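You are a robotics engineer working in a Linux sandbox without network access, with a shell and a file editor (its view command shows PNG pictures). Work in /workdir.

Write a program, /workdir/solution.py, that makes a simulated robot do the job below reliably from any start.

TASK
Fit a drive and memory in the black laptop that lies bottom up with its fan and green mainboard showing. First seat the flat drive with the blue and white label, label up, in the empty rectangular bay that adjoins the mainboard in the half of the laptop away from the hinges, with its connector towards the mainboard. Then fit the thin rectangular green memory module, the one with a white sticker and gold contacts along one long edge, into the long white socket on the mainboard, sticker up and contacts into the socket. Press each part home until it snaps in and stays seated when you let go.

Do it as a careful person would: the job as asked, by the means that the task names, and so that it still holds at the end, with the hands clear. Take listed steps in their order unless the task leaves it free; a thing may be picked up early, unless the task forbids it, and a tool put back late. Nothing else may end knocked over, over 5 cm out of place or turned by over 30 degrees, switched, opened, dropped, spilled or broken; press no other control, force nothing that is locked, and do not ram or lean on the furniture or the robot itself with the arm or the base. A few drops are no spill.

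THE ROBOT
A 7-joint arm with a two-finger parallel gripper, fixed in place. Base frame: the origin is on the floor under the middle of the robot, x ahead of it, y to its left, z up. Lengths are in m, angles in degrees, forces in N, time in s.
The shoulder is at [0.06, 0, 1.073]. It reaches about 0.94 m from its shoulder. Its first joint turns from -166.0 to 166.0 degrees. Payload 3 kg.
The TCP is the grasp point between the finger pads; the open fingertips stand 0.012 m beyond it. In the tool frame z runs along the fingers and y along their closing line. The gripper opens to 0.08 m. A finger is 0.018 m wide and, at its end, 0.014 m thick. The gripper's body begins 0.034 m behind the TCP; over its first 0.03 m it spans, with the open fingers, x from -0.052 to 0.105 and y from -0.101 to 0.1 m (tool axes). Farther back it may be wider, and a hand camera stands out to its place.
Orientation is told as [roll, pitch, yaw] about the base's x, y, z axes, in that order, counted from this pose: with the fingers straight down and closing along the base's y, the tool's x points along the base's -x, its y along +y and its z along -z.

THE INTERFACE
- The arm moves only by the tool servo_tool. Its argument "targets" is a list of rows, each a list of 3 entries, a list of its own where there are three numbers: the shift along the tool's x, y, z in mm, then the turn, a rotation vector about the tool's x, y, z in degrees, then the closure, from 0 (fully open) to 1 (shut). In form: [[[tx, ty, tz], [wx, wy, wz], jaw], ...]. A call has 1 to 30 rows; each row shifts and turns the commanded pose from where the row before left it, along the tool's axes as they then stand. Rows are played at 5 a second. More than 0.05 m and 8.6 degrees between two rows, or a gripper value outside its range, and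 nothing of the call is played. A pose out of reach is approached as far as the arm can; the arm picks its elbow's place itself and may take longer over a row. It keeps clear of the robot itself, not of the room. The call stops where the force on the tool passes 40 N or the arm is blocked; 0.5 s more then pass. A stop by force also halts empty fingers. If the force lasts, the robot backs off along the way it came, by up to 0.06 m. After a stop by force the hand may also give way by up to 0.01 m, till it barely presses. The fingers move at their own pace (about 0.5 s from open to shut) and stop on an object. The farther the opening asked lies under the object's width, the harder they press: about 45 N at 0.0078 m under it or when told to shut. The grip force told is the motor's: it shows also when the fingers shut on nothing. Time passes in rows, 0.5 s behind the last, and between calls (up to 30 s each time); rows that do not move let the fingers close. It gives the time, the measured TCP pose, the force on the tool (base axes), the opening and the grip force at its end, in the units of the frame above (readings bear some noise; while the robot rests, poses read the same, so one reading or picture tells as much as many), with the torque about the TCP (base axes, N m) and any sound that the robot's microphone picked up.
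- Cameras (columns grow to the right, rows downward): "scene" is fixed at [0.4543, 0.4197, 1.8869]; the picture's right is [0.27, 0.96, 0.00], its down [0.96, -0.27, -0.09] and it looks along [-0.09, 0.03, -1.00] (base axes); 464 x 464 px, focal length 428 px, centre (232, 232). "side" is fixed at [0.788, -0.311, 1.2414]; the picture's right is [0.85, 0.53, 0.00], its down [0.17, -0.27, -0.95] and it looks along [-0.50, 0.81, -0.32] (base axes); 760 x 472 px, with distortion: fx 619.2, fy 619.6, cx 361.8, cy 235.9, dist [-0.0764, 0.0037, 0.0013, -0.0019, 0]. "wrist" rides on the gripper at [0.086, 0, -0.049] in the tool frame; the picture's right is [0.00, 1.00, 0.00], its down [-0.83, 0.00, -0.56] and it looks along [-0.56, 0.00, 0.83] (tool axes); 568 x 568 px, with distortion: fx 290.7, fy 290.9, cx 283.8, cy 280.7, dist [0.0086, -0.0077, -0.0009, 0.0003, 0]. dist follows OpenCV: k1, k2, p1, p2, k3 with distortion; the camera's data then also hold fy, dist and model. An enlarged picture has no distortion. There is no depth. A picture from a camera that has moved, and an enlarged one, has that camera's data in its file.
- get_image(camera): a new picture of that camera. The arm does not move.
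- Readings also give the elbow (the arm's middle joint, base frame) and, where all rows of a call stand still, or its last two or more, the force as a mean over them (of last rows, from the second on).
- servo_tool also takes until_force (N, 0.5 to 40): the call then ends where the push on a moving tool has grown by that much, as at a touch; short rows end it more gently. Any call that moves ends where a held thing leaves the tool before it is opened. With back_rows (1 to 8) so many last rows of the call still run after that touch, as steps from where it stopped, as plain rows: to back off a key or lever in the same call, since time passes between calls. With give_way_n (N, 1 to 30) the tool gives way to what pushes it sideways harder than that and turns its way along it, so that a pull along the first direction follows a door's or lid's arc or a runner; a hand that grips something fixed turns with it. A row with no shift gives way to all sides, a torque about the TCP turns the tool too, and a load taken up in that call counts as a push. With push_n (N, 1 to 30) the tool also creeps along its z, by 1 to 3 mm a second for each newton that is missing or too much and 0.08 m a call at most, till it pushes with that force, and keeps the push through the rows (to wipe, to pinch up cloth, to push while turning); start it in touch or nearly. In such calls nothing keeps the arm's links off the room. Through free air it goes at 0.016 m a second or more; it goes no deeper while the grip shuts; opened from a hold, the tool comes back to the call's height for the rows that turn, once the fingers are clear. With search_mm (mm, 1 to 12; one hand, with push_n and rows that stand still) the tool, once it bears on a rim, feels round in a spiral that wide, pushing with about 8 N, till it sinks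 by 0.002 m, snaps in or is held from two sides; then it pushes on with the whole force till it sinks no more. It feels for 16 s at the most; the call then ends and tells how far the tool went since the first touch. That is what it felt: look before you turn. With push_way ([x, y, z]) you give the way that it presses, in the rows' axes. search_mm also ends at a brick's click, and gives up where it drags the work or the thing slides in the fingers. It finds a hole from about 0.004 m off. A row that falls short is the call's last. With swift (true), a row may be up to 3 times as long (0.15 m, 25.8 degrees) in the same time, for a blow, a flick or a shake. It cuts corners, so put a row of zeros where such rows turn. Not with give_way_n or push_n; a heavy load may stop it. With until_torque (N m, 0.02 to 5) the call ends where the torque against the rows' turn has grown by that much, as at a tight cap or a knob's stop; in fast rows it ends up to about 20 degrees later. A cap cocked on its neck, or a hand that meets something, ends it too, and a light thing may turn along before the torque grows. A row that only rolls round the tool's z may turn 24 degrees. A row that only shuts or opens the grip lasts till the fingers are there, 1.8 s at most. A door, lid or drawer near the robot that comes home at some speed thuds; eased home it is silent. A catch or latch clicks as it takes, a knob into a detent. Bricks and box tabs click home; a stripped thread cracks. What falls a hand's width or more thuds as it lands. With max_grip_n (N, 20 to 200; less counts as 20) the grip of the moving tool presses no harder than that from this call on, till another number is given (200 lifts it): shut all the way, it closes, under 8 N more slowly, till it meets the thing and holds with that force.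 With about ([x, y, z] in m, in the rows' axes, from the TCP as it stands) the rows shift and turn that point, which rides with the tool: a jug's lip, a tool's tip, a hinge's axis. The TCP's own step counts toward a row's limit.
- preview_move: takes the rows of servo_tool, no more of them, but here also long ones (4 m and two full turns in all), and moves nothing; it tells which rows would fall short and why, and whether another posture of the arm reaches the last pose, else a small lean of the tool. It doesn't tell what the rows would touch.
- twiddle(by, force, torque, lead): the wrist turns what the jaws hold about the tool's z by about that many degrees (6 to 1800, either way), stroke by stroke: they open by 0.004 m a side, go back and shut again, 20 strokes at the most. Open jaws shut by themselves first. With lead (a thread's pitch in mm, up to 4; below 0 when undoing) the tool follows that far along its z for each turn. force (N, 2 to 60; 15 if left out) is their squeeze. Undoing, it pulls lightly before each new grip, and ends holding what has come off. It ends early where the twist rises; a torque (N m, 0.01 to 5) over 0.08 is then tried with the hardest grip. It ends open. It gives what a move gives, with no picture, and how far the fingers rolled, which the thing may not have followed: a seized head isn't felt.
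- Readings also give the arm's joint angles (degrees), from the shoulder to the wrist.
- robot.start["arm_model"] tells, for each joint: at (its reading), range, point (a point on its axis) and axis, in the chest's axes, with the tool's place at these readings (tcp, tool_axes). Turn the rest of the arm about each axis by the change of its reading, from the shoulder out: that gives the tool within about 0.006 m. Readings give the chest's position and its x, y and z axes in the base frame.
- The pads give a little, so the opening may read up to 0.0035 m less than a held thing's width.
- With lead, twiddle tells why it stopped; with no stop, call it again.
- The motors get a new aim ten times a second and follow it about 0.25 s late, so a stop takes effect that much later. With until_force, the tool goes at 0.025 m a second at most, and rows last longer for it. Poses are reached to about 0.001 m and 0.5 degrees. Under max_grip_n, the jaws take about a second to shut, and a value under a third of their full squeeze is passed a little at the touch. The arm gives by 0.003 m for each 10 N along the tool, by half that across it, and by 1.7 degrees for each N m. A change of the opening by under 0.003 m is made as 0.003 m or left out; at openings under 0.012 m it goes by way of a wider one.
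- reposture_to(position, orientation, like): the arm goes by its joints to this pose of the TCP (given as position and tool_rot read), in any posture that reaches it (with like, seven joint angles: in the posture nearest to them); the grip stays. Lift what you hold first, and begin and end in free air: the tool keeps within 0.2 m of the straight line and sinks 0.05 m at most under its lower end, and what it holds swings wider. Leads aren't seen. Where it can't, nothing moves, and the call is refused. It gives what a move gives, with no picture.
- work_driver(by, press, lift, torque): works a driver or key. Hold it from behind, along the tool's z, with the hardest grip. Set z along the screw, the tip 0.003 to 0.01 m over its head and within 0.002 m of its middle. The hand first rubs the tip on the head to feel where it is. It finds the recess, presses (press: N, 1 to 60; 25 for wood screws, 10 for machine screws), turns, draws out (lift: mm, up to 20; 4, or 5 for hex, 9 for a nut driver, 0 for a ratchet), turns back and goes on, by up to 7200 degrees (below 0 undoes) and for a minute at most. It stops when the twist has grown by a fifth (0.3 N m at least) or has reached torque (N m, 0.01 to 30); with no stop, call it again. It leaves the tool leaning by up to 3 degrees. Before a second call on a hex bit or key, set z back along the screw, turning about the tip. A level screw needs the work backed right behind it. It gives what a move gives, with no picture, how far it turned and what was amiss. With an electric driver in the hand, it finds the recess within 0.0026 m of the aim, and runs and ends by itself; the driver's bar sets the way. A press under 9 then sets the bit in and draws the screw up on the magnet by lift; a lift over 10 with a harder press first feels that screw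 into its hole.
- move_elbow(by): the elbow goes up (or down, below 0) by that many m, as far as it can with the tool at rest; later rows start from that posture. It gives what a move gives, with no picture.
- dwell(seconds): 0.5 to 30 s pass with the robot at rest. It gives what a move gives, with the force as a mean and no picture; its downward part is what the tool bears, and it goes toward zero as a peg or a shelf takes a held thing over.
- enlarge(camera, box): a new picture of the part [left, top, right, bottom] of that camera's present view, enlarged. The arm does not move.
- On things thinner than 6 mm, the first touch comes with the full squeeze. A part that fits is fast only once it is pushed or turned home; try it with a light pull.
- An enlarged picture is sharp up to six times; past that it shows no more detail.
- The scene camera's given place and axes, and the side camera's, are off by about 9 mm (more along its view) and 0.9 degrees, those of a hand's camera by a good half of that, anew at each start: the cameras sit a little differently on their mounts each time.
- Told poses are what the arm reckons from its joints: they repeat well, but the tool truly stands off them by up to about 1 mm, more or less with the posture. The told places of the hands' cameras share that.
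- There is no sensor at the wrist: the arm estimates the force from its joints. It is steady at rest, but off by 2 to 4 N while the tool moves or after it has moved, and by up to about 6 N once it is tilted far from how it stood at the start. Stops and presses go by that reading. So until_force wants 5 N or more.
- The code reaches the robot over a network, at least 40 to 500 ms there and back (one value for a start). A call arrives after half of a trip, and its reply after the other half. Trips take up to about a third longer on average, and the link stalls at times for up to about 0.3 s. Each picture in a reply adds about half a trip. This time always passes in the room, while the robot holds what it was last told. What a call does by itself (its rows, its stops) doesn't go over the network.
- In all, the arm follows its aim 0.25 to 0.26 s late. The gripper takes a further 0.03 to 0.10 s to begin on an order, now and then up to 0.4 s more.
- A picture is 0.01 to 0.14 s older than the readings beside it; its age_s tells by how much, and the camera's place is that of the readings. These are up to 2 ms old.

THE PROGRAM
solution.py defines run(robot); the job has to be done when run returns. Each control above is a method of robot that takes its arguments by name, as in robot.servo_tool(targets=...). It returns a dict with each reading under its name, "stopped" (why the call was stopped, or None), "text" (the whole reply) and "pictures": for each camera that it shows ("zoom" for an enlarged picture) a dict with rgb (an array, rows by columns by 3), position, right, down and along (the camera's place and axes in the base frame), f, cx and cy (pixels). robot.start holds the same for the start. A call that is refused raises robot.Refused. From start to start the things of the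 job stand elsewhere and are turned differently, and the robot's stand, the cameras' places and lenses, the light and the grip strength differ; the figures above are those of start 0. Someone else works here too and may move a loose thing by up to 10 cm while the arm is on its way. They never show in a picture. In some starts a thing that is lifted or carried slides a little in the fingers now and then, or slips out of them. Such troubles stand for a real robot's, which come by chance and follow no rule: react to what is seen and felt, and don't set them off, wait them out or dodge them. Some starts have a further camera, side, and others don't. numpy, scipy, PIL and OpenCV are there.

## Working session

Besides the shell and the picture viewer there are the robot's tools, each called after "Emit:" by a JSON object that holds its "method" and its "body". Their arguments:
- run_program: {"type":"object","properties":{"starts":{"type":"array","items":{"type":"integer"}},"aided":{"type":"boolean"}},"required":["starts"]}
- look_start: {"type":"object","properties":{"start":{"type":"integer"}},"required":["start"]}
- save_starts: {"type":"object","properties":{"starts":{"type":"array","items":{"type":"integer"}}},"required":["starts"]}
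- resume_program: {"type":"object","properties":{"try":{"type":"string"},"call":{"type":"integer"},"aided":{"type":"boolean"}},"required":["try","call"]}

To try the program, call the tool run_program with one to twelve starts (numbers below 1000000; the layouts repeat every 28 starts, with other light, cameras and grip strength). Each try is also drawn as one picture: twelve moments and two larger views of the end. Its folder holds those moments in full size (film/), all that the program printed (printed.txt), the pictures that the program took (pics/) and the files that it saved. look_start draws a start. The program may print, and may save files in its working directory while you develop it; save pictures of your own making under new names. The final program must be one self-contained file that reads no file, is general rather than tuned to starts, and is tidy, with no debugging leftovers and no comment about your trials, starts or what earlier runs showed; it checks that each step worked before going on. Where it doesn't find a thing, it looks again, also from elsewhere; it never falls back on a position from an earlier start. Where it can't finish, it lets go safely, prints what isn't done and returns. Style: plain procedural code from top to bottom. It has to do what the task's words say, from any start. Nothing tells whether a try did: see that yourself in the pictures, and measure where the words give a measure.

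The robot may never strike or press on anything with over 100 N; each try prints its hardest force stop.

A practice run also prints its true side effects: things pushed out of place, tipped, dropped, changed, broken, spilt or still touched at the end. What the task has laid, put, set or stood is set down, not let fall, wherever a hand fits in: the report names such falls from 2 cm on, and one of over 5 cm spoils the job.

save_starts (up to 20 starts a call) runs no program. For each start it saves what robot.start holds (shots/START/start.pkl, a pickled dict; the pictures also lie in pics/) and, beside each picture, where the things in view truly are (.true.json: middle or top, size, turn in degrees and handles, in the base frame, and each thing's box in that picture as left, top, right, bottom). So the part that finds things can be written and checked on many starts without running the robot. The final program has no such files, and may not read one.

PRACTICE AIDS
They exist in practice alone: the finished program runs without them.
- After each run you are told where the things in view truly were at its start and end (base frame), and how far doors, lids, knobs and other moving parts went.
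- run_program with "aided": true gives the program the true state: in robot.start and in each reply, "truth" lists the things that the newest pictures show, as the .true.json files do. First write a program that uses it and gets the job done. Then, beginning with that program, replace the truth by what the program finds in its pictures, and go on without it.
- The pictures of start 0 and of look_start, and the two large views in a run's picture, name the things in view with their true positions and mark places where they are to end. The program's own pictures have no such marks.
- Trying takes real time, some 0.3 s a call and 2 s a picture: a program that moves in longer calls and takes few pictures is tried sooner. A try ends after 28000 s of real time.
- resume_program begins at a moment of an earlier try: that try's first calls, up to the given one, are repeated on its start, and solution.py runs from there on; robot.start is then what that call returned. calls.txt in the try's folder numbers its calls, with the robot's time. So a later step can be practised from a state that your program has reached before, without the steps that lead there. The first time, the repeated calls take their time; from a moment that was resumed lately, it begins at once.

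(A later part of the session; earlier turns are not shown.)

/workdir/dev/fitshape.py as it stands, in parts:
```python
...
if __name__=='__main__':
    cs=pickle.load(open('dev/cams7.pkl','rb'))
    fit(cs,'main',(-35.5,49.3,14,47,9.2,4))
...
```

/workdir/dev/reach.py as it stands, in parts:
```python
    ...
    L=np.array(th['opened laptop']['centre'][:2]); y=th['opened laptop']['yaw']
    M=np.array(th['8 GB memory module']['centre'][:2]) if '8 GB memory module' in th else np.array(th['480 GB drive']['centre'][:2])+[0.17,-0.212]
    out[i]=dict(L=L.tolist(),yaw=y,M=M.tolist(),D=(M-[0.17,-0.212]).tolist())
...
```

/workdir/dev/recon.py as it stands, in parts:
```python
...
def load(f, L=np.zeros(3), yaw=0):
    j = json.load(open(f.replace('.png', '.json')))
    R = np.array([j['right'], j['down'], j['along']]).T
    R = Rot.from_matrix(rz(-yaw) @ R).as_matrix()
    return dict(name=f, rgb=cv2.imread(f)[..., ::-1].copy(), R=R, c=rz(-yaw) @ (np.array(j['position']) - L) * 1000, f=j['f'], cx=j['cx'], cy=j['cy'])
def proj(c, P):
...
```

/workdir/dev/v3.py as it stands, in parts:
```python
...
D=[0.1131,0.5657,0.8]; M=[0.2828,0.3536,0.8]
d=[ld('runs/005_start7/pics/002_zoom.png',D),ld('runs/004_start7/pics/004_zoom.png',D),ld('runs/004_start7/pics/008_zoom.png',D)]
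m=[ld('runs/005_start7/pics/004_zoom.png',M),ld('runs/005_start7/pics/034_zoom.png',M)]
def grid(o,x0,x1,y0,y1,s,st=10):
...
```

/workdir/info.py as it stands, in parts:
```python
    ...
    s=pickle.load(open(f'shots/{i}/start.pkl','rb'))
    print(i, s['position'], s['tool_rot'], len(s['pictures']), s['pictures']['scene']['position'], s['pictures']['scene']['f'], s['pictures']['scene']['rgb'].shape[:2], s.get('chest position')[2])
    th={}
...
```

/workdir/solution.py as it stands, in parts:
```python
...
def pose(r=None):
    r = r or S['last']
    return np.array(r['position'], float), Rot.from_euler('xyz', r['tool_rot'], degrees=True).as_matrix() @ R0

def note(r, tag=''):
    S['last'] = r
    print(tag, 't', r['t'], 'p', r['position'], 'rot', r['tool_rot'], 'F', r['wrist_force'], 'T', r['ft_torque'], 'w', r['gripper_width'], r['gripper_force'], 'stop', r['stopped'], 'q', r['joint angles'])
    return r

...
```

```bash
cd /workdir && python3 - <<'E'
import numpy as np
a=np.radians(-0.16); R=np.array([[np.cos(a),-np.sin(a)],[np.sin(a),np.cos(a)]]); s=1.002
for n,v in dict(main=[-35.42, 49.01, 14.01, 46.84, 8.98, 4.14],serial=[-47.84, 33.53, 13.99, 42.89, 11.5, -1.84],mac=[-7.99, 34.15, 14.01, 27.88, 8.96, 0.16],
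 d1=[1.37, 82.49, 13.97, 4.34],d2=[13.35, 72.56, 13.95, 2.7],d3=[-81.24, 35.44, 13.89, 2.8],d4=[-111.7, 78.15, 13.66, 2.92],d5=[-55.47, -43.69, 13.97, 2.86],d6=[-4.19, -46.48, 13.96, 2.85],
 r1=[2.51, 17.22, 13.99, 4.2],r2=[-17.61, 100.4, 14.03, 3.71],r3=[12.3, 99.45, 14.04, 2.4],r4=[-71.92, 100.23, 14.02, 3.02],r5=[-62.34, -69.57, 14.09, 3.09],r6=[17.79, -71.36, 14.05, 2.77],
 tongue=[25.3, 22.25, 16.32, 3.56, 37.96, 0.18],plate=[79.31, 23.92, 10.54, 83.82, 43.89, 0.16],big=[91.0, -49.5, 10.37, 144.33, 71.1, 0.17],top=[74.18, 76.72, 10.26, 19.97, 9.51, 5.14],
 body=[-36.47, 68.17, 18.2, 79.92, 7.7, 0.21],a1=[-1.09, 55.5, 17.4, 3.29, 8.0, 0.22],a2=[-71.8, 55.5, 17.4, 3.35, 8.0, 0.14],sata=[19.05,23.25,18,8.5,42.5,0.16]).items():
    v=np.array(v); v[:2]=s*R@v[:2]; v[3:5]*=s
    if len(v)==6: v[5]-=0.16
    print(n,np.round(v,2).tolist())
E
mkdir -p src; cat > src/a_vision.py <<'E'
"""Fit a drive and a memory module into an opened laptop.

Lengths are in mm and angles in degrees; a pose is a 4 x 4 matrix in the base frame.
"""
import cv2
import numpy as np
from scipy.ndimage import gaussian_filter1d
from scipy.optimize import least_squares
from scipy.spatial.transform import Rotation

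# ------------------------------------------------------------------ what the things look like
# A thing's frame lies in the middle of its underside.
# "paint" is a rough drawing of its top, to find it by: (colour, shape).
# "edges" are exact outlines, to measure it by: (shape, height, sides, what is stronger inside).
# A shape is a disc (x, y, radius) or a rectangle (x, y, length, width, turn).

BLACK, GREY, STEEL, WHITE = (48, 48, 48), (85, 85, 85), (175, 175, 175), (230, 230, 230)
GREEN, BLUE, COPPER, GOLD = (60, 110, 65), (55, 120, 150), (215, 130, 60), (170, 165, 70)
LIGHT, GREENISH, BLUISH, YELLOWISH = (0.33, 0.34, 0.33), (-1, 1, 0), (-1, 0, 1), (1, 0, -1)

LAPTOP = {
    "name": "laptop", "top": 14, "extent": (336, 216), "grain": 3.0, "reach": 6.0,
    "paint": [
        (STEEL, (0, -49, 326, 71, 0)), (STEEL, (79.5, 23.7, 84, 44, 0)), (STEEL, (148, 18, 28, 34, 0)),
        (GREEN, (-28, 14, 92, 180, 0)), (GREEN, (-112, 50, 80, 66, 0)), (STEEL, (-112, -27, 78, 82, 0)),
        (BLACK, (-160, -27, 20, 82, 0)), (BLACK, (-113, -33, 24)), (COPPER, (-76, 13.5, 140, 9, -7.5)),
        (COPPER, (-34.6, 8, 21, 24, 0)), (WHITE, (-36.4, 66.5, 80, 12, 0)), (WHITE, (-35.4, 49.2, 47, 8, 4)),
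        (WHITE, (-47.8, 33.7, 43, 10, -2)), (WHITE, (-7.9, 34.2, 28, 8, 0)), (WHITE, (74.5, 76.7, 20, 9, 5)),
        (WHITE, (151, 79, 10, 36, 0)), (STEEL, (25.5, 63, 12, 32, 0)), (GOLD, (25.4, 22.2, 4, 38, 0)),
    ],
    "edges": [
        ((-35.35, 49.21, 46.93, 9.0, 4.0), 14.0, "NESW", LIGHT),      # stickers on the mainboard
        ((-47.84, 33.73, 42.98, 11.52, -2.0), 14.0, "NESW", LIGHT),
        ((-7.91, 34.24, 27.94, 8.98, 0.0), 14.0, "NESW", LIGHT),
        ((1.6, 82.65, 4.35), 14.0, "", LIGHT),                        # white dots
        ((13.58, 72.67, 2.71), 14.0, "", LIGHT),
        ((-81.3, 35.74, 2.81), 14.0, "", LIGHT),
        ((-111.7, 78.62, 2.93), 14.0, "", LIGHT),
        ((-55.7, -43.62, 2.87), 14.0, "", LIGHT),
        ((-4.33, -46.56, 2.86), 14.0, "", LIGHT),
        ((2.56, 17.25, 4.21), 14.0, "", LIGHT),                       # rings round the screws
        ((-17.36, 100.65, 3.72), 14.0, "", LIGHT),
        ((12.6, 99.61, 2.4), 14.0, "", LIGHT),
        ((-71.78, 100.63, 3.03), 14.0, "", LIGHT),
        ((-62.66, -69.53, 3.1), 14.0, "", LIGHT),
        ((17.63, -71.55, 2.78), 14.0, "", LIGHT),
        ((25.41, 22.22, 3.57, 38.04, 0.0), 16.3, "NES", YELLOWISH),   # tongue of the drive's connector
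        ((79.54, 23.75, 83.99, 43.98, 0.0), 10.54, "NESW", LIGHT),    # plate on the floor of the bay
        ((91.04, -49.85, 144.62, 71.24, 0.0), 10.37, "N", LIGHT),     # plate beside the bay
        ((74.54, 76.67, 20.01, 9.53, 5.0), 10.26, "NESW", LIGHT),     # sticker beside the bay
    ],
}
DRIVE = {  # its connector is at -x
    "name": "drive", "top": 7, "extent": (108, 78), "grain": 2.0, "reach": 4.0, "size": (100, 70),
    "paint": [
        (GREY, (0, 0, 100, 70, 0)), (WHITE, (2, -7.3, 80, 41.4, 0)), (BLUE, (2, 20.7, 80, 14.6, 0)),
        (STEEL, (-12, 4.7, 42, 8.5, 0)), (STEEL, (-8, -18, 45, 8.5, 0)),
    ],
    "edges": [
        ((2, -7.3, 80, 41.4, 0), 7.05, "NESW", LIGHT),
        ((2, 20.7, 80, 14.6, 0), 7.05, "NEW", BLUISH),
    ],
}
MODULE = {  # its contacts are at +y
    "name": "memory module", "top": 1, "extent": (74, 36), "grain": 1.0, "reach": 2.0, "size": (67.6, 30),
    "paint": [
        (GREEN, (0, 0, 67.6, 30, 0)), (GOLD, (0, 13.4, 64, 2.6, 0)), (BLACK, (-24, -3, 10, 14, 0)),
        (BLACK, (-11, -3, 10, 14, 0)), (WHITE, (17.5, -3, 22, 12, 0)),
    ],
    "edges": [
        ((0, 0, 67.6, 30.1, 0), 1.0, "ESW", GREENISH),
        ((17.5, -3, 22, 12, 0), 2.05, "NESW", LIGHT),
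        ((0, 13.45, 64, 2.6, 0), 1.0, "NS", YELLOWISH),
    ],
}


# ------------------------------------------------------------------ geometry

def frame(position=(0, 0, 0), yaw=0.0, pitch=0.0, roll=0.0):
    pose = np.eye(4)
    pose[:3, :3] = Rotation.from_euler("xyz", [roll, pitch, yaw], degrees=True).as_matrix()
    pose[:3, 3] = position
    return pose


def twist(vector):
    """The pose for a shift and a rotation vector."""
    pose = frame(vector[:3])
    pose[:3, :3] = Rotation.from_rotvec(np.array(vector[3:6], float), degrees=True).as_matrix()
    return pose


def untwist(pose):
    return np.r_[pose[:3, 3], Rotation.from_matrix(pose[:3, :3]).as_rotvec(degrees=True)]


def inverse(pose):
    return np.linalg.inv(pose)


def apply(pose, points):
    return np.asarray(points, float) @ pose[:3, :3].T + pose[:3, 3]


def heading(pose):
    return np.degrees(np.arctan2(-pose[0, 1], pose[1, 1]))


def lean(pose):
    return np.degrees(np.arccos(min(1.0, abs(pose[2, 2]))))


def wrap(angle):
    return (angle + 180) % 360 - 180


# ------------------------------------------------------------------ vision

def as_view(picture, mount=np.eye(4)):
    """A picture with its camera's pose; mount corrects the pose that the robot tells."""
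    told = frame(np.array(picture["position"]) * 1000)
    told[:3, :3] = Rotation.from_matrix(np.c_[picture["right"], picture["down"], picture["along"]]).as_matrix()
    return {"rgb": np.asarray(picture["rgb"], np.float32), "told": told, "pose": told @ mount,
            "focal": np.array([picture["f"], picture.get("fy", picture["f"])]),
            "centre": np.array([picture["cx"], picture["cy"]]), "dist": picture.get("dist")}


def project(view, points):
    local = apply(inverse(view["pose"]), points)
    flat = np.clip(local[..., :2] / np.maximum(local[..., 2:], 1.0), -1.6, 1.6)
    if view["dist"] is not None:
        square = np.minimum((flat ** 2).sum(-1, keepdims=True), 2.2)
        flat = flat * (1 + view["dist"][0] * square + view["dist"][1] * square ** 2)
    return flat * view["focal"] + view["centre"]


def sample(image, pixels):
    pixels = pixels.astype(np.float32)
    return cv2.remap(image, pixels[..., 0], pixels[..., 1], cv2.INTER_LINEAR, borderMode=cv2.BORDER_REPLICATE)


def in_picture(view, pixels):
    return ((pixels > 3) & (pixels < np.array(view["rgb"].shape[1::-1]) - 4)).all(-1)


def tones(rgb):
    """Brightness and two colour contrasts, as logarithms, so that exposure and colour cast drop out."""
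    red, green, blue = cv2.split(np.log(cv2.GaussianBlur(rgb, (0, 0), 0.8) + 25))
    return cv2.merge([(red + green + blue) / 3, 2 * (green - red), green - blue])


def drawing(model):
    fine = model["grain"] / 4
    columns, rows = (int(size / model["grain"]) for size in model["extent"])
    x, y = np.meshgrid((np.arange(columns * 4) - columns * 2 + 0.5) * fine, (np.arange(rows * 4) - rows * 2 + 0.5) * fine)
    image = np.full((*x.shape, 3), BLACK, np.float32)
    for colour, shape in model["paint"]:
        offset = (x - shape[0]) + 1j * (y - shape[1])
        if len(shape) == 3:
            image[abs(offset) < shape[2]] = colour
        else:
            offset = offset * np.exp(-1j * np.radians(shape[4]))
            image[(abs(offset.real) < shape[2] / 2) & (abs(offset.imag) < shape[3] / 2)] = colour
    return cv2.resize(image, (columns, rows), interpolation=cv2.INTER_AREA)


def search(view, model, middle, radius, count=3):
    """The best matches (score, pose) for a thing lying flat, at any turn, within radius of middle."""
    grain = model["grain"]
    pattern = tones(drawing(model))
    half = (np.array(pattern.shape[1::-1]) - 1) / 2
    cells = int((radius + max(model["extent"]) / 2) / grain)
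    steps = (np.arange(4 * cells + 2) - 2 * cells - 0.5) * grain / 2
    x, y = np.meshgrid(steps, steps)
    pixels = project(view, np.dstack([x, y, np.full_like(x, model["top"])]) + middle)
    plan = np.where(in_picture(view, pixels)[..., None], sample(view["rgb"], pixels), np.float32(GREY))
    size = 2 * cells + 1
    plan = tones(cv2.resize(plan, (size, size), interpolation=cv2.INTER_AREA))
    plan += 0.05 * (np.indices((size, size)).sum(0) % 2)[..., None].astype(np.float32)  # keeps plain areas from matching
    found = []
    for yaw in range(0, 360, 5):
        turn = frame(yaw=yaw)[:2, :2]
        span = np.array([2 * int(radius / grain) + pattern.shape[1], 2 * int(radius / grain) + pattern.shape[0]])
        warp = np.c_[turn, cells - turn @ (span - 1) / 2]
        turned = cv2.warpAffine(plan, warp, tuple(span), flags=cv2.INTER_LINEAR | cv2.WARP_INVERSE_MAP,
                                borderMode=cv2.BORDER_REFLECT)
        scores = cv2.matchTemplate(turned, pattern, cv2.TM_CCOEFF_NORMED)
        inside = np.hypot(*(np.indices(scores.shape) - int(radius / grain))) <= radius / grain
        for _ in range(count):
            _, score, _, corner = cv2.minMaxLoc(scores, inside.astype(np.uint8))
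            place = (warp @ np.r_[corner + half, 1] - cells) * grain
            found.append((score, frame(np.r_[place, 0] + middle, yaw)))
            cv2.circle(scores, corner, int(half[1]), -1, -1)
    best = []
    for score, pose in sorted(found, key=lambda match: -match[0]):
        if all(np.linalg.norm(pose[:3, 3] - other[:3, 3]) > half[1] * grain for _, other in best):
            best.append((score, pose))
    return best[:count]


def edge_points(model):
    """Points along a model's outlines, their outward normals and their colour mixes."""
    points, normals, mixes = [], [], []
    for shape, height, sides, mix in model["edges"]:
        if len(shape) == 3:
            spots = [(shape[2] * way, way) for way in np.exp(2j * np.pi * np.arange(8) / 8)]
        else:
            spots, turn = [], np.exp(1j * np.radians(shape[4]))
            for side in sides:
                way = 1j ** "ENWS".index(side)
                depth, length = shape[2:4] if side in "EW" else shape[3:1:-1]
                for along in np.linspace(1 - length / 2, length / 2 - 1, int(np.clip(length / 2.5, 2, 20))):
                    spots.append((turn * way * (depth / 2 + 1j * along), turn * way))
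        for spot, way in spots:
            points.append([shape[0] + spot.real, shape[1] + spot.imag, height])
            normals.append([way.real, way.imag, 0])
            mixes.append(mix)
    return np.array(points), np.array(normals), np.array(mixes, np.float32)


def hidden(view, points):
    """Which points lie behind one of the view's blocks (pose, low corner, high corner)."""
    result = np.zeros(len(points), bool)
    for pose, low, high in view.get("blocks", []):
        eye = apply(inverse(pose), view["pose"][:3, 3])
        rays = apply(inverse(pose), points) - eye + 1e-9
        first, second = (low - eye) / rays, (high - eye) / rays
        enter, leave = np.minimum(first, second).max(1), np.maximum(first, second).min(1)
        result |= (enter < leave) & (enter < 1) & (leave > 0)
    return result


def trace_edges(view, points, normals, mixes, reach):
    """Looks for each edge up to reach beside its point: where it is (px), its normal there, and if it is clear."""
    offsets = np.linspace(-1, 1, 41)
    start = project(view, points)
    along = project(view, points + 0.1 * np.cross(normals, [0, 0, 1])) - start
    outward = project(view, points + 0.1 * normals) - start
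    across = along[:, ::-1] * [1, -1] / (np.linalg.norm(along, axis=1, keepdims=True) + 1e-9)
    scale = (across * outward).sum(1) / 0.1
    across *= np.sign(scale)[:, None]
    span = np.maximum(abs(scale) * reach, 2.5)
    pixels = (start[:, None, None] + (span[:, None] * offsets)[..., None, None] * across[:, None, None]
              + np.linspace(-5, 5, 5)[:, None] * along[:, None, None])
    colours = sample(view["rgb"], pixels.reshape(len(points), -1, 2)).reshape(len(points), 41, 5, 3).mean(2)
    smooth = max(1.0, 16 / np.median(span))
    slope = -gaussian_filter1d((colours * mixes[:, None]).sum(2), smooth, axis=1, order=1, mode="nearest")
    peak = np.clip((slope * (1 - 0.4 * offsets ** 2)).argmax(1), 1, 39)
    before, top, after = (slope[np.arange(len(points)), peak + step] for step in (-1, 0, 1))
    fine = np.clip(0.5 * (after - before) / np.maximum(2 * top - before - after, 1e-6), -1, 1)
    found = start + ((offsets[peak] + fine / 20) * span)[:, None] * across
    return found, across, (top * 20 / span * np.maximum(1, span / 12) > 2.5) & (abs(offsets[peak]) < 0.9)


def measure(view, model, guess, lean_play=1.0, height_play=10.0):
    """Fits a thing's outlines to a view: its pose, and the share of its visible outlines that is truly there."""
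    points, normals, mixes = edge_points(model)
    seen = in_picture(view, project(view, apply(guess, points))) & ~hidden(view, apply(guess, points))
    if seen.sum() < 25:
        return guess, 0.0
    points, normals, mixes = points[seen], normals[seen], mixes[seen]
    play = np.array([50, 50, height_play, lean_play, lean_play, 50])
    change = np.zeros(6)
    for reach, slack in ((1, 4), (0.7, 2), (0.4, 1), (0.2, 0.6), (0.1, 0.4)):
        pose = guess @ twist(change)
        found, across, clear = trace_edges(view, apply(pose, points), normals @ pose[:3, :3].T, mixes,
                                           reach * model["reach"])
        for _ in range(6):
            misses = [((project(view, apply(guess @ twist(change + step), points)) - found) * across).sum(1)
                      for step in np.vstack([np.zeros(6), 0.01 * np.eye(6)])]
            slopes = (np.array(misses[1:]) - misses[0]) / 0.01
            weights = clear / (slack ** 2 + misses[0] ** 2) / 4
            change -= np.linalg.solve((slopes * weights) @ slopes.T + np.diag(play ** -2.0),
                                      slopes @ (weights * misses[0]) + change / play ** 2)
    return guess @ twist(change), float(np.mean(clear & (abs(misses[0]) < 1.0)))
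E
cat > dev/t_search.py <<'E'
import sys,pickle,json,time; sys.path.insert(0,'src')
from a_vision import *
lay=json.load(open('dev/layouts.json'))
for i in range(int(sys.argv[1]),int(sys.argv[2])):
    s=pickle.load(open(f'shots/{i}/start.pkl','rb')); v=as_view(s['pictures']['scene']); l=lay[str(i%28)]
    out=[]
    for m,p,y,rad in ((LAPTOP,l['L'],l['yaw'],400),(DRIVE,l['D'],-45,450),(dict(MODULE,grain=2.0),l['M'],-45,400)):
        t=time.time(); b=search(v,m,np.array([380,480,800]),rad)
        e=[np.linalg.norm(q[:2,3]-np.array(p)*1000) for _,q in b]; k=int(np.argmin(e))
        out.append('%s rank%d e%3.0f y%4.0f %s %.1fs'%(m['name'][:3],k,e[k],wrap(heading(b[k][1])-y),np.round([x for x,_ in b[:2]],2),time.time()-t))
    print(i,' | '.join(out))
E
python3 dev/t_search.py 0 40
```

```text
main [-35.35, 49.21, 14.01, 46.93, 9.0, 3.98]
serial [-47.84, 33.73, 13.99, 42.98, 11.52, -2.0]
mac [-7.91, 34.24, 14.01, 27.94, 8.98, 0.0]
d1 [1.6, 82.65, 13.97, 4.35]
d2 [13.58, 72.67, 13.95, 2.71]
d3 [-81.3, 35.74, 13.89, 2.81]
d4 [-111.7, 78.62, 13.66, 2.93]
d5 [-55.7, -43.62, 13.97, 2.87]
d6 [-4.33, -46.56, 13.96, 2.86]
r1 [2.56, 17.25, 13.99, 4.21]
r2 [-17.36, 100.65, 14.03, 3.72]
r3 [12.6, 99.61, 14.04, 2.4]
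r4 [-71.78, 100.63, 14.02, 3.03]
r5 [-62.66, -69.53, 14.09, 3.1]
r6 [17.63, -71.55, 14.05, 2.78]
tongue [25.41, 22.22, 16.32, 3.57, 38.04, 0.02]
plate [79.54, 23.75, 10.54, 83.99, 43.98, 0.0]
big [91.04, -49.85, 10.37, 144.62, 71.24, 0.01]
top [74.54, 76.67, 10.26, 20.01, 9.53, 4.98]
body [-36.35, 68.41, 18.2, 80.08, 7.72, 0.05]
a1 [-0.94, 55.61, 17.4, 3.3, 8.02, 0.06]
a2 [-71.79, 55.81, 17.4, 3.36, 8.02, -0.02]
sata [19.15, 23.24, 18.0, 8.52, 42.58, 0.0]
0 lap rank0 e 25 y  -3 [0.68 0.29] 1.0s | dri rank0 e 28 y   0 [0.93 0.61] 2.3s | mem rank0 e 24 y   0 [0.84 0.6 ] 1.5s
1 lap rank0 e 14 y  -2 [0.67 0.3 ] 0.9s | dri rank0 e 20 y   0 [0.93 0.62] 2.4s | mem rank0 e 20 y   0 [0.74 0.61] 1.7s
2 lap rank0 e 11 y   3 [0.67 0.3 ] 1.0s | dri rank0 e 14 y   0 [0.93 0.6 ] 2.8s | mem rank0 e  8 y   0 [0.73 0.6 ] 1.7s
3 lap rank0 e 30 y  -3 [0.55 0.32] 0.9s | dri rank0 e 30 y   0 [0.93 0.62] 2.2s | mem rank0 e 32 y   0 [0.77 0.6 ] 1.6s
4 lap rank0 e 17 y   1 [0.71 0.28] 0.9s | dri rank0 e 22 y   0 [0.94 0.59] 2.2s | mem rank0 e 19 y   0 [0.84 0.6 ] 1.5s
5 lap rank0 e  9 y   1 [0.7 0.3] 0.9s | dri rank0 e  4 y   0 [0.94 0.59] 2.2s | mem rank0 e  4 y   0 [0.81 0.59] 1.6s
6 lap rank0 e 10 y   1 [0.71 0.33] 0.9s | dri rank0 e 14 y   0 [0.94 0.63] 2.3s | mem rank0 e 12 y   0 [0.88 0.58] 1.5s
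7 lap rank0 e 20 y   2 [0.66 0.29] 0.8s | dri rank0 e 18 y   0 [0.94 0.58] 2.2s | mem rank0 e 19 y   0 [0.88 0.6 ] 1.5s
8 lap rank0 e 25 y   2 [0.7  0.29] 0.8s | dri rank0 e 20 y   0 [0.94 0.59] 2.2s | mem rank0 e 24 y   0 [0.87 0.6 ] 1.6s
9 lap rank0 e 22 y   2 [0.68 0.31] 0.9s | dri rank0 e 21 y   0 [0.92 0.6 ] 2.3s | mem rank0 e 23 y   0 [0.75 0.58] 1.6s
10 lap rank0 e 10 y   0 [0.68 0.28] 0.8s | dri rank0 e 12 y   0 [0.94 0.59] 2.3s | mem rank0 e 11 y   0 [0.9 0.6] 1.7s
11 lap rank0 e 13 y   0 [0.64 0.31] 0.9s | dri rank0 e  7 y   0 [0.9  0.58] 2.3s | mem rank1 e 13 y   0 [0.59 0.58] 1.5s
12 lap rank0 e  4 y  -3 [0.61 0.28] 0.8s | dri rank0 e  8 y   0 [0.94 0.58] 2.1s | mem rank0 e  7 y   0 [0.87 0.59] 1.4s
13 lap rank0 e 21 y   0 [0.74 0.29] 0.8s | dri rank0 e 27 y   0 [0.93 0.59] 2.1s | mem rank0 e 23 y   0 [0.86 0.58] 1.5s
14 lap rank0 e 25 y  -1 [0.72 0.31] 0.8s | dri rank0 e 18 y   0 [0.93 0.61] 1.9s | mem rank0 e 23 y   0 [0.77 0.59] 1.4s
15 lap rank0 e  7 y   1 [0.69 0.3 ] 0.7s | dri rank0 e  5 y   0 [0.94 0.62] 2.0s | mem rank0 e  5 y   0 [0.91 0.57] 1.5s
16 lap rank0 e 16 y   2 [0.69 0.31] 0.8s | dri rank0 e 23 y   0 [0.93 0.59] 2.1s | mem rank0 e 20 y   0 [0.86 0.59] 1.5s
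17 lap rank0 e 16 y   2 [0.63 0.29] 0.8s | dri rank0 e 19 y   0 [0.92 0.59] 2.1s | mem rank0 e 16 y   0 [0.83 0.61] 1.5s
18 lap rank0 e 31 y   0 [0.71 0.32] 0.8s | dri rank0 e 29 y   0 [0.93 0.62] 2.1s | mem rank0 e 29 y   0 [0.81 0.6 ] 1.5s
19 lap rank0 e 22 y   2 [0.68 0.31] 0.8s | dri rank0 e 14 y   0 [0.93 0.62] 2.1s | mem rank0 e 18 y   0 [0.82 0.59] 1.4s
20 lap rank0 e 24 y  -1 [0.72 0.29] 0.7s | dri rank0 e 25 y   0 [0.95 0.61] 2.0s | mem rank0 e 25 y   0 [0.85 0.59] 1.4s
21 lap rank0 e 19 y   2 [0.66 0.3 ] 0.8s | dri rank0 e 19 y   0 [0.93 0.61] 2.0s | mem rank0 e 18 y   0 [0.87 0.61] 1.4s
22 lap rank0 e 11 y   1 [0.67 0.31] 0.7s | dri rank0 e 12 y   0 [0.93 0.59] 2.0s | mem rank0 e 10 y   0 [0.85 0.58] 1.4s
23 lap rank0 e 13 y   1 [0.7  0.31] 0.8s | dri rank0 e 13 y   0 [0.93 0.59] 2.1s | mem rank0 e 15 y   0 [0.8 0.6] 1.4s
24 lap rank0 e 13 y  -1 [0.65 0.34] 0.8s | dri rank0 e333 y -85 [0.62 0.58] 2.1s | mem rank1 e 34 y 175 [0.6  0.57] 1.4s
25 lap rank0 e 20 y   0 [0.69 0.31] 0.8s | dri rank0 e 15 y   0 [0.94 0.58] 2.0s | mem rank0 e 17 y   0 [0.85 0.6 ] 1.4s
26 lap rank0 e  7 y  -1 [0.68 0.32] 0.8s | dri rank1 e201 y 130 [0.59 0.58] 2.0s | mem rank0 e  7 y   0 [0.66 0.6 ] 1.4s
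27 lap rank0 e  6 y  -1 [0.68 0.3 ] 0.8s | dri rank0 e 13 y   0 [0.92 0.61] 2.0s | mem rank0 e 12 y   0 [0.79 0.6 ] 1.4s
28 lap rank0 e 18 y   2 [0.7  0.32] 0.8s | dri rank0 e 27 y   0 [0.93 0.59] 2.0s | mem rank0 e 24 y   0 [0.64 0.58] 1.4s
29 lap rank0 e  9 y  -2 [0.7  0.33] 0.8s | dri rank0 e  8 y   0 [0.92 0.63] 2.0s | mem rank0 e 12 y   0 [0.8  0.58] 1.3s
30 lap rank0 e 30 y   3 [0.66 0.3 ] 0.7s | dri rank0 e 27 y   0 [0.93 0.59] 1.9s | mem rank2 e 11 y-180 [0.86 0.59] 1.4s
31 lap rank0 e  3 y  -3 [0.69 0.3 ] 0.8s | dri rank0 e  8 y   0 [0.86 0.58] 2.1s | mem rank0 e  5 y   0 [0.82 0.59] 1.5s
32 lap rank0 e 12 y   1 [0.68 0.34] 0.8s | dri rank0 e 12 y   0 [0.94 0.58] 2.2s | mem rank0 e 11 y   0 [0.82 0.59] 1.5s
33 lap rank0 e  7 y   1 [0.65 0.29] 0.7s | dri rank0 e 11 y   0 [0.93 0.6 ] 2.1s | mem rank0 e  8 y   0 [0.88 0.6 ] 1.4s
34 lap rank0 e 14 y   1 [0.73 0.32] 0.7s | dri rank0 e 16 y   0 [0.92 0.6 ] 2.0s | mem rank0 e 15 y   0 [0.83 0.6 ] 1.4s
35 lap rank0 e 10 y   2 [0.65 0.27] 0.7s | dri rank0 e  8 y   0 [0.94 0.59] 2.1s | mem rank0 e 13 y   0 [0.86 0.6 ] 1.5s
36 lap rank0 e  9 y   2 [0.66 0.3 ] 0.9s | dri rank0 e 20 y   0 [0.94 0.6 ] 2.1s | mem rank0 e 14 y   0 [0.86 0.6 ] 1.4s
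37 lap rank0 e 42 y  -3 [0.66 0.3 ] 0.8s | dri rank0 e 38 y   0 [0.92 0.64] 2.0s | mem rank0 e 37 y   0 [0.81 0.6 ] 1.5s
38 lap rank0 e 21 y   0 [0.69 0.31] 0.8s | dri rank0 e 19 y   0 [0.94 0.59] 2.2s | mem rank0 e 19 y   0 [0.83 0.6 ] 1.5s
39 lap rank0 e 10 y   0 [0.67 0.3 ] 0.8s | dri rank0 e  8 y   0 [0.94 0.59] 2.1s | mem rank0 e  4 y   0 [0.82 0.59] 1.5s
```

```bash
cd /workdir && cat > dev/t_measure.py <<'E'
import sys,pickle,json,time; sys.path.insert(0,'src')
from a_vision import *
np.set_printoptions(precision=2,suppress=True,linewidth=200)
cs=pickle.load(open('dev/cams7.pkl','rb'))
rng=np.random.default_rng(0)
for c in cs:
    T=np.eye(4); T[:3,:3]=c['R']; T[:3,3]=(c['c']-[0,0,14])*1.002+[0,0,14]; T=frame(yaw=-0.16)@T
    v=dict(rgb=c['rgb'].astype(np.float32),pose=T,focal=np.array([c['f']]*2),centre=np.array([c['cx'],c['cy']]),dist=None)
    t=time.time()
    p,q=measure(v,LAPTOP,twist(rng.normal(size=6)*[1.5,1.5,.5,.2,.2,1]))
    v['focal']=v['focal']/1.002
    p2,q2=measure(v,LAPTOP,twist(rng.normal(size=6)*[1.5,1.5,.5,.2,.2,1]))
    print(c['name'][5:],untwist(p),round(q,2),untwist(p2),round(q2,2),round(time.time()-t,2))
def ld(f):
    j=json.load(open(f.replace('.png','.json'))); j['rgb']=cv2.imread(f)[...,::-1]; return as_view(j)
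for f,m,p in (('003_start0/pics/004',DRIVE,(184,566)),('003_start0/pics/008',MODULE,(354,354)),('005_start7/pics/002',DRIVE,(113,566)),('005_start7/pics/004',MODULE,(283,354)),('005_start7/pics/034',MODULE,(283,354))):
    v=ld(f'runs/{f}_zoom.png'); b=search(v,m,np.r_[p,800],30,1); P,q=measure(v,m,b[0][1]); print(f,b[0][0],untwist(P),q)
E
python3 dev/t_measure.py
```

```text
004_start7/pics/012_zoom.png [-0.05 -0.01  0.09  0.01  0.07 -0.01] 0.97 [-0.28 -0.02  0.32  0.01  0.06 -0.01] 0.97 0.06
004_start7/pics/013_zoom.png [-0.    0.03 -0.04  0.12 -0.06 -0.03] 1.0 [-0.24  0.03  0.21  0.13 -0.03 -0.02] 0.99 0.04
004_start7/pics/016_zoom.png [-0.05 -0.04  0.02  0.01 -0.01 -0.02] 1.0 [-0.31 -0.04  0.3   0.01 -0.02 -0.02] 1.0 0.05
004_start7/pics/017_zoom.png [-0.05  0.02  0.1  -0.05 -0.04 -0.02] 1.0 [-0.32  0.01  0.38 -0.05 -0.06 -0.02] 1.0 0.04
004_start7/pics/021_zoom.png [ 0.03  0.24 -0.31  0.08 -0.01 -0.01] 0.98 [ 0.03 -0.03 -0.04  0.1  -0.01  0.  ] 0.98 0.05
004_start7/pics/022_zoom.png [-0.08  0.16 -0.18  0.06 -0.    0.01] 1.0 [-0.08 -0.1   0.08  0.08  0.02  0.03] 0.98 0.04
004_start7/pics/026_zoom.png [-0.03  0.07 -0.17  0.05  0.04 -0.  ] 1.0 [-0.03 -0.18  0.08  0.06  0.03 -0.01] 1.0 0.04
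004_start7/pics/027_zoom.png [ 0.01 -0.01  0.05 -0.02  0.08  0.01] 0.97 [ 0.01 -0.25  0.3  -0.02  0.06 -0.  ] 0.99 0.03
004_start7/pics/031_zoom.png [-0.05  0.07 -0.07 -0.    0.02 -0.03] 0.98 [ 0.2   0.07  0.23 -0.    0.04 -0.03] 0.98 0.06
004_start7/pics/032_zoom.png [-0.   -0.04  0.01  0.    0.09 -0.01] 1.0 [ 0.3  -0.03  0.33  0.01  0.11 -0.01] 1.0 0.04
004_start7/pics/035_zoom.png [-0.06  0.   -0.09  0.04 -0.02  0.01] 1.0 [ 0.17  0.01  0.14  0.04 -0.01  0.02] 0.96 0.04
004_start7/pics/036_zoom.png [-0.02 -0.02 -0.03 -0.07 -0.02  0.03] 0.92 [ 0.22 -0.03  0.23 -0.1  -0.04  0.04] 0.88 0.03
004_start7/pics/040_zoom.png [-0.04  0.09 -0.   -0.03 -0.01 -0.05] 0.98 [-0.05  0.34  0.27 -0.04 -0.   -0.06] 0.97 0.05
004_start7/pics/041_zoom.png [ 0.03 -0.12  0.01 -0.14 -0.07  0.03] 1.0 [-0.01  0.12  0.25 -0.13 -0.02 -0.  ] 0.97 0.04
004_start7/pics/045_zoom.png [ 0.   -0.01 -0.02 -0.03 -0.02  0.01] 0.98 [ 0.01  0.24  0.25 -0.03 -0.02  0.01] 0.99 0.04
004_start7/pics/046_zoom.png [-0.   -0.17  0.03 -0.13  0.02 -0.02] 0.95 [ 0.01  0.12  0.32 -0.13  0.01 -0.01] 1.0 0.03
005_start7/pics/007_zoom.png [-0.06  0.04 -0.05  0.02  0.08  0.01] 0.99 [-0.06  0.04  0.27  0.01  0.06  0.02] 1.0 0.04
005_start7/pics/008_zoom.png [ 0.11 -0.04 -0.07  0.08  0.06 -0.01] 0.96 [ 0.11 -0.04  0.24  0.09  0.06 -0.01] 0.96 0.06
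005_start7/pics/010_zoom.png [-0.1   0.05  0.23 -0.08  0.25 -0.02] 0.98 [-0.04  0.    0.72 -0.27 -0.   -0.02] 1.0 0.03
005_start7/pics/011_zoom.png [-0.01 -0.05  0.07  0.04  0.1  -0.06] 0.98 [-0.   -0.05  0.35  0.05  0.08 -0.05] 1.0 0.05
005_start7/pics/014_zoom.png [ 0.05  0.07  0.16  0.04 -0.25  0.05] 1.0 [ 0.07  0.04  0.58 -0.02 -0.36  0.04] 0.82 0.03
005_start7/pics/015_zoom.png [ 0.03 -0.   -0.07  0.02  0.04  0.01] 1.0 [ 0.03 -0.01  0.23  0.    0.04  0.  ] 1.0 0.04
005_start7/pics/017_zoom.png [-0.08  0.02 -0.03  0.06  0.15  0.02] 1.0 [-0.09  0.02  0.32  0.06  0.19  0.02] 0.98 0.04
005_start7/pics/018_zoom.png [ 0.1  -0.02  0.05  0.09  0.17  0.01] 0.98 [ 0.1  -0.02  0.37  0.08  0.16  0.01] 0.98 0.07
005_start7/pics/020_zoom.png [-0.01  0.07 -0.23  0.14 -0.03 -0.02] 0.97 [ 0.01  0.08 -0.08  0.19 -0.12 -0.02] 0.97 0.03
005_start7/pics/021_zoom.png [ 0.04 -0.09 -0.03  0.03  0.06  0.03] 0.97 [ 0.05 -0.1   0.23  0.04  0.02  0.03] 0.99 0.04
005_start7/pics/024_zoom.png [ 0.15 -0.17  0.06  0.03  0.11  0.03] 0.99 [ 0.15 -0.17  0.74  0.02  0.11  0.03] 0.99 0.07
005_start7/pics/025_zoom.png [-0.04  0.05  0.03  0.03  0.12  0.03] 0.99 [-0.03  0.05  0.69  0.04  0.13  0.03] 0.99 0.06
005_start7/pics/029_zoom.png [-0.01 -0.17  0.09  0.02  0.04  0.02] 0.92 [-0.02 -0.52  0.27  0.02  0.03  0.01] 0.92 0.04
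005_start7/pics/030_zoom.png [ 0.01  0.02 -0.02  0.03  0.01 -0.01] 0.95 [ 0.   -0.32  0.15  0.04  0.01 -0.01] 0.95 0.05
003_start0/pics/004 0.9307000041007996 [182.73 562.45 790.57  -0.12  -0.04 -44.97] 1.0
003_start0/pics/008 0.8125847578048706 [352.29 350.56 790.69   0.07  -0.4  -45.  ] 0.9629629629629629
005_start7/pics/002 0.9392958879470825 [115.34 571.73 795.53   0.14  -0.18 -45.  ] 1.0
005_start7/pics/004 0.8727662563323975 [284.9  359.86 795.72   0.1   -0.39 -45.02] 0.9629629629629629
005_start7/pics/034 0.7940592169761658 [289.78 351.24 802.61  -0.07  -0.2  -45.05] 0.8425925925925926
```

```bash
cd /workdir && cat > src/b_motion.py <<'E'


# ------------------------------------------------------------------ the arm

SHOULDER = np.array([60.0, 0.0, 1073.0])
DOWN = np.diag([-1.0, 1.0, -1.0, 1.0])   # the tool's axes with the fingers straight down
FINGERTIP = 12.0                         # how far the fingers stand beyond the TCP
OPEN = 80.0
STILL = [0.0, 0.0, 0.0]

state = {}


def hand(position, yaw, pitch=0.0):
    return frame(position, yaw, pitch) @ DOWN


def tool():
    """The tool's measured pose."""
    roll, pitch, yaw = state["reading"]["tool_rot"]
    return frame(np.array(state["reading"]["position"]) * 1000, yaw, pitch, roll) @ DOWN


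def opening():
    return state["reading"]["gripper_width"] * 1000


def force():
    return np.array(state["reading"].get("mean force", state["reading"]["wrist_force"]))


def bearing(position):
    return np.degrees(np.arctan2(position[1] - SHOULDER[1], position[0] - SHOULDER[0]))


def stretch(position):
    return np.linalg.norm(position[:2] - SHOULDER[:2])


def wrist_turn(pose):
    """About how far the last joint stands from the middle of its range at this pose."""
    return wrap(heading(pose) - bearing(pose[:3, 3]) - 45)


def play(poses, width=None, **options):
    """Leads the aim through the poses, one a row. True if all rows were played."""
    if width is not None:
        state["jaw"] = float(np.clip(1 - width / OPEN, 0, 1))
    for first in range(0, len(poses), 30):
        path = [state["aim"]] + poses[first:first + 30]
        steps = [untwist(inverse(a) @ b) for a, b in zip(path, path[1:])]
        rows = [[step[:3].tolist(), step[3:].tolist(), state["jaw"]] for step in steps]
        state["reading"] = reading = state["robot"].servo_tool(targets=rows, **options)
        state["clicks"] += "click" in reading["text"]
        state["aim"] = path[-1]
        if reading["stopped"]:
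            state["aim"] = tool()
            if "on the row's line" in reading["stopped"]:
                way = path[-1][:3, 3] - path[0][:3, 3]
                state["aim"] = between(path[0], path[-1], (tool() - path[0])[:3, 3] @ way / (way @ way + 1e-9))
            return False
    return True


def between(start, goal, share):
    pose = start @ twist(np.r_[STILL, untwist(inverse(start) @ goal)[3:] * share])
    pose[:3, 3] = start[:3, 3] + (goal - start)[:3, 3] * share
    return pose


def move(goal, step=25.0, width=None, **options):
    """A straight move, step mm a row. True if it wasn't stopped."""
    change = untwist(inverse(state["aim"]) @ goal)
    count = max(1, int(np.ceil(max(np.linalg.norm(change[:3]) / step, np.linalg.norm(change[3:]) / 6))))
    return play([between(state["aim"], goal, (i + 1) / count) for i in range(count)], width, **options)


def shift(vector, step=25.0, width=None, **options):
    return move(frame(vector) @ state["aim"], step, width, **options)


def pause(rows=2, width=None, **options):
    return play([state["aim"]] * rows, width, **options)


def travel(goal, width=None):
    """A move through free air that turns the wrist the way its range allows."""
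    start = state["aim"]
    turn = wrist_turn(goal) - wrist_turn(start) + wrap(bearing(goal[:3, 3]) - bearing(start[:3, 3]))
    unturned = frame(goal[:3, 3], -turn) @ frame(-goal[:3, 3]) @ goal
    rest = untwist(inverse(start) @ unturned)
    count = int(np.ceil(max(np.linalg.norm(rest[:3]) / 28, (abs(turn) + np.linalg.norm(rest[3:])) / 5.3))) + 1
    shares = 0.5 - 0.5 * np.cos(np.pi * np.arange(1, count + 1) / count)
    poses = [between(start, unturned, share) for share in shares]
    for pose, share in zip(poses, shares):
        pose[:3, :3] = frame(yaw=turn * share)[:3, :3] @ pose[:3, :3]
    return play(poses, width)


def touch_down(depth, newtons=5):
    """Lowers the tool until it touches. True if it did."""
    return not shift([0, 0, -depth], max(0.8, depth / 30), until_force=newtons)


# ------------------------------------------------------------------ looking

def finger_blocks():
    """What the hand hides from its own camera."""
    half = opening() / 2
    return [(tool(), np.array(low), np.array(high)) for low, high in (
        ((-11, half - 1, -10), (11, half + 16, 13)), ((-11, -half - 16, -10), (11, 1 - half, 13)),
        ((-12, half, -45), (12, half + 28, -10)), ((-12, -half - 28, -45), (12, -half, -10)),
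        ((-30, -105, -100), (30, 105, -34)))]


def wrist_view(points):
    """An enlarged wrist picture that takes in the points."""
    lens = dict(state["lens"], pose=tool() @ state["camera"] @ state["mount"])
    pixels = project(lens, points)
    size = lens["rgb"].shape[0]
    low, high = np.clip(pixels.min(0), 0, size), np.clip(pixels.max(0), 0, size)
    side = int(np.clip((high - low).max(), size / 6 + 1, size - 2))
    left, top = (int(value) for value in np.clip((low + high - side) / 2, 0, size - side))
    reply = state["robot"].enlarge(camera="wrist", box=[left, top, left + side, top + side])
    return dict(as_view(reply["pictures"]["zoom"], state["mount"]), blocks=finger_blocks())


def corners(model, pose, margin):
    half = np.array(model["extent"]) / 2 + margin
    return apply(pose, [[x * half[0], y * half[1], model["top"]] for x in (-1, 1) for y in (-1, 1)])


def viewpoint(target, yaw, height, pitch=0.0):
    """A pose within reach from which the wrist camera, height above the target, sees it past the fingers."""
    pose = hand(STILL, yaw, pitch)
    back = height * np.tan(np.radians(22 - pitch))
    place = apply(frame(target, yaw), [-back, 0, height]) - apply(pose, state["camera"][:3, 3])
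    wrist = place - 210 * pose[:3, 2] - SHOULDER
    limit = np.sqrt(690 ** 2 - wrist[2] ** 2) + 80
    place[:2] -= wrist[:2] * max(0.0, 1 - limit / np.linalg.norm(wrist[:2]))
    return frame(place) @ pose


def sight(model, guess, doubt):
    """Looks for a thing within doubt of the guess from where the hand is: its pose or None, and the view."""
    view = wrist_view(corners(model, guess, doubt))
    for _, pose in search(view, model, guess[:3, 3], doubt, 2):
        pose, quality = measure(view, model, measure(view, model, pose)[0])
        log("sight", model["name"], untwist(pose), quality, _)
        if quality > 0.55:
            return pose, view
    return None, view


def calibrate(laptop):
    """Finds how the wrist camera truly sits from several views of the laptop: the laptop's pose, or None."""
    shots = []
    for turn, height, pitch in ((-70, 230, 15), (0, 210, -15), (40, 300, 0), (110, 230, 15)):
        middle = apply(laptop, [15, 25, LAPTOP["top"]])
        travel(viewpoint(middle, bearing(middle) + turn, height, pitch))
        laptop, view = sight(LAPTOP, laptop, 25 if shots else 60)
        if laptop is None:
            return None
        shots.append((view["told"], inverse(view["pose"]) @ laptop))
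    marks = np.array([[-70, -40, 14], [-70, 90, 14], [100, -40, 14], [100, 90, 14]])

    def misses(values):
        return np.concatenate([(apply(told @ twist(values[:6]) @ seen, marks)
                                - apply(frame(values[6:9], values[9]), marks)).ravel() for told, seen in shots])

    best = least_squares(misses, np.r_[np.zeros(6), laptop[:3, 3], heading(laptop)])
    log("calibrate", best.x, abs(best.fun).max())
    if abs(best.fun).max() > 2.0:
        return None
    state["mount"], state["bench"] = twist(best.x[:6]), best.x[8]
    return frame(best.x[6:9], best.x[9])


def begin(robot):
    state.update(robot=robot, reading=robot.start, jaw=0.0, clicks=0, mount=np.eye(4), bench=800.0)
    state["aim"] = tool()
    state["lens"] = as_view(robot.start["pictures"]["wrist"])
    state["camera"] = inverse(tool()) @ state["lens"]["told"]
E
cat > src/dbg.py <<'E'


import pickle
np.set_printoptions(precision=2, suppress=True, linewidth=200)
def log(*a):
    print(*[round(x, 2) if isinstance(x, float) else x for x in a])
class Spy:
    def __init__(s, robot):
        s.r = robot; s.start = robot.start; s.Refused = robot.Refused; s.n = 0
    def __getattr__(s, name):
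        def call(**kw):
            r = getattr(s.r, name)(**kw); s.n += 1
            if 'position' in r:
                extra = {k: v for k, v in r.items() if k not in ('stopped', 'text', 't', 'position', 'tool_rot', 'wrist_force', 'ft_torque', 'gripper_width', 'gripper_force', 'joint angles', 'elbow', "joints allow a turn about the tool's z of", 'chest position', 'chest axes', 'truth', 'pictures', 'mean force')}
                p = np.array(r['position']) * 1000; F = np.array(r['wrist_force']); tag = 'B'
                if state.get('ref') is not None:
                    p = apply(inverse(state['ref']), p); F = F @ state['ref'][:3, :3]; tag = 'L'
                print(' #%d t%.0f %s' % (s.n, r['t'], tag), p.round(1), r['tool_rot'], 'F', F.round(1), 'w%.1f g%.0f q4 %.0f q7 %.0f' % (r['gripper_width'] * 1000, r['gripper_force'], r['joint angles'][3], r['joint angles'][6]), {k: v for k, v in kw.items() if k != 'targets'} or '', (r['stopped'] or '').replace('the force on the tool', 'F').replace("the commanded pose now lies on the row's line, as far along as the tool got", 'line'), extra or '')
            return r
        return call
def keep(**kw):
    d = {k: v for k, v in state.items() if k not in ('robot', 'reading')}; d['kw'] = kw
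    d['lens'] = dict(d['lens'], rgb=np.zeros((d['lens']['rgb'].shape[0], 1), np.uint8))
    pickle.dump(d, open('state%d.pkl' % state['robot'].n, 'wb')); print('KEEP', state['robot'].n)
def restore(robot, blob, n):
    state.update(pickle.loads(blob)); state.update(robot=Spy(robot), reading=robot.start); state['robot'].n = n
    if 'position' not in robot.start:
        state['reading'] = state['robot'].dwell(seconds=0.5)
    return state['kw']
def fixed_zoom(cam, P, half):
    v = state['fixed'][cam]; u = project(v, P); h = max(40, v['focal'][0] * half / np.linalg.norm(P - v['pose'][:3, 3]))
    state['robot'].enlarge(camera=cam, box=[int(u[0] - h * 1.6), int(u[1] - h), int(u[0] + h * 1.6), int(u[1] + h)])
def truth(*names):
    r = state['robot'].get_image(camera='side')
    for t in r.get('truth', []):
        if any(n in t['name'] for n in names): print('TRUTH', t)
E
cat > src/exp.py <<'E'

def run(robot):
    begin(Spy(robot))
    state['fixed'] = {k: dict(as_view(v), rgb=None) for k, v in robot.start['pictures'].items()}
    scene = as_view(robot.start['pictures']['scene'])
    mid = np.array([380, 480, 800.])
    laptop = calibrate(search(scene, LAPTOP, mid, 400)[0][1])
    drive = search(scene, DRIVE, mid, 450)[0][1]
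    module = search(scene, dict(MODULE, grain=2.0), mid, 400)[0][1]
    travel(viewpoint(drive[:3, 3], heading(drive) + 180, 170))
    drive, _ = sight(DRIVE, drive, 50)
    grip = hand(drive[:3, 3] + [0, 0, 12], heading(drive) + 180)
    travel(frame([0, 0, 30]) @ grip)
    drive, _ = sight(DRIVE, drive, 10)
    grip = hand(drive[:3, 3] + [0, 0, 12], heading(drive) + 180)
    move(frame([0, 0, 10]) @ grip)
    touch_down(15)
    shift([0, 0, 1.2])
    pause(3, width=0, max_grip_n=30)
    pause(3)
    shift([0, 0, 60], 10)
    held, _ = sight(DRIVE, frame([0, 0, 60]) @ drive, 8)
    hold = inverse(tool()) @ held; log('hold', untwist(DOWN @ hold))
    seat = frame([73.5, 20.8, 12.3])
    travel(frame([0, 0, 70]) @ laptop @ seat @ inverse(hold))
    v = wrist_view(corners(LAPTOP, laptop, 0)); v['blocks'].append((tool() @ hold, np.array([-52, -37, -1]), np.array([52, 37, 8])))
    l2, q = measure(v, LAPTOP, laptop); log('laptop', untwist(inverse(laptop) @ l2), q)
    h2, q = measure(v, DRIVE, tool() @ hold); log('hold', untwist(DOWN @ inverse(tool()) @ h2), q)
    laptop = frame(l2[:3, 3], heading(l2)); state['ref'] = laptop
    move(laptop @ frame([7, 0, 10]) @ seat @ inverse(hold), 10)
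    v = wrist_view(corners(LAPTOP, laptop, 0)); v['blocks'].append((tool() @ hold, np.array([-52, -37, -1]), np.array([52, 37, 8])))
    l2, q = measure(v, LAPTOP, laptop); log('laptop', untwist(inverse(laptop) @ l2), q)
    h2, q = measure(v, DRIVE, tool() @ hold); log('drive', untwist(inverse(laptop) @ h2), q)
    pause()
    keep(laptop=laptop, hold=hold, module=module)
    touch_down(15)
    log('drive', untwist(inverse(laptop) @ tool() @ hold))
    fixed_zoom('side', tool()[:3, 3], 60)
    for i in range(14):
        shift(-laptop[:3, 0]); log('drive', untwist(inverse(laptop) @ tool() @ hold))
        if state['clicks']: break
    fixed_zoom('side', tool()[:3, 3], 60)
    truth('drive', 'opened')
    pause(3, width=78)
    shift([0, 0, 90], 10)
    v = wrist_view(corners(LAPTOP, laptop, 0))
    l2, q = measure(v, LAPTOP, laptop); log('laptop', untwist(inverse(laptop) @ l2), q)
    h2, q = measure(v, DRIVE, l2 @ seat); log('drive', untwist(inverse(l2) @ h2), q)
E
cat > mk.sh <<'E'
#!/bin/bash
cd /workdir; cat src/a_vision.py src/b_motion.py src/dbg.py "$@" > solution.py
E
chmod +x mk.sh; ./mk.sh src/exp.py
```

```text
(no output)
```

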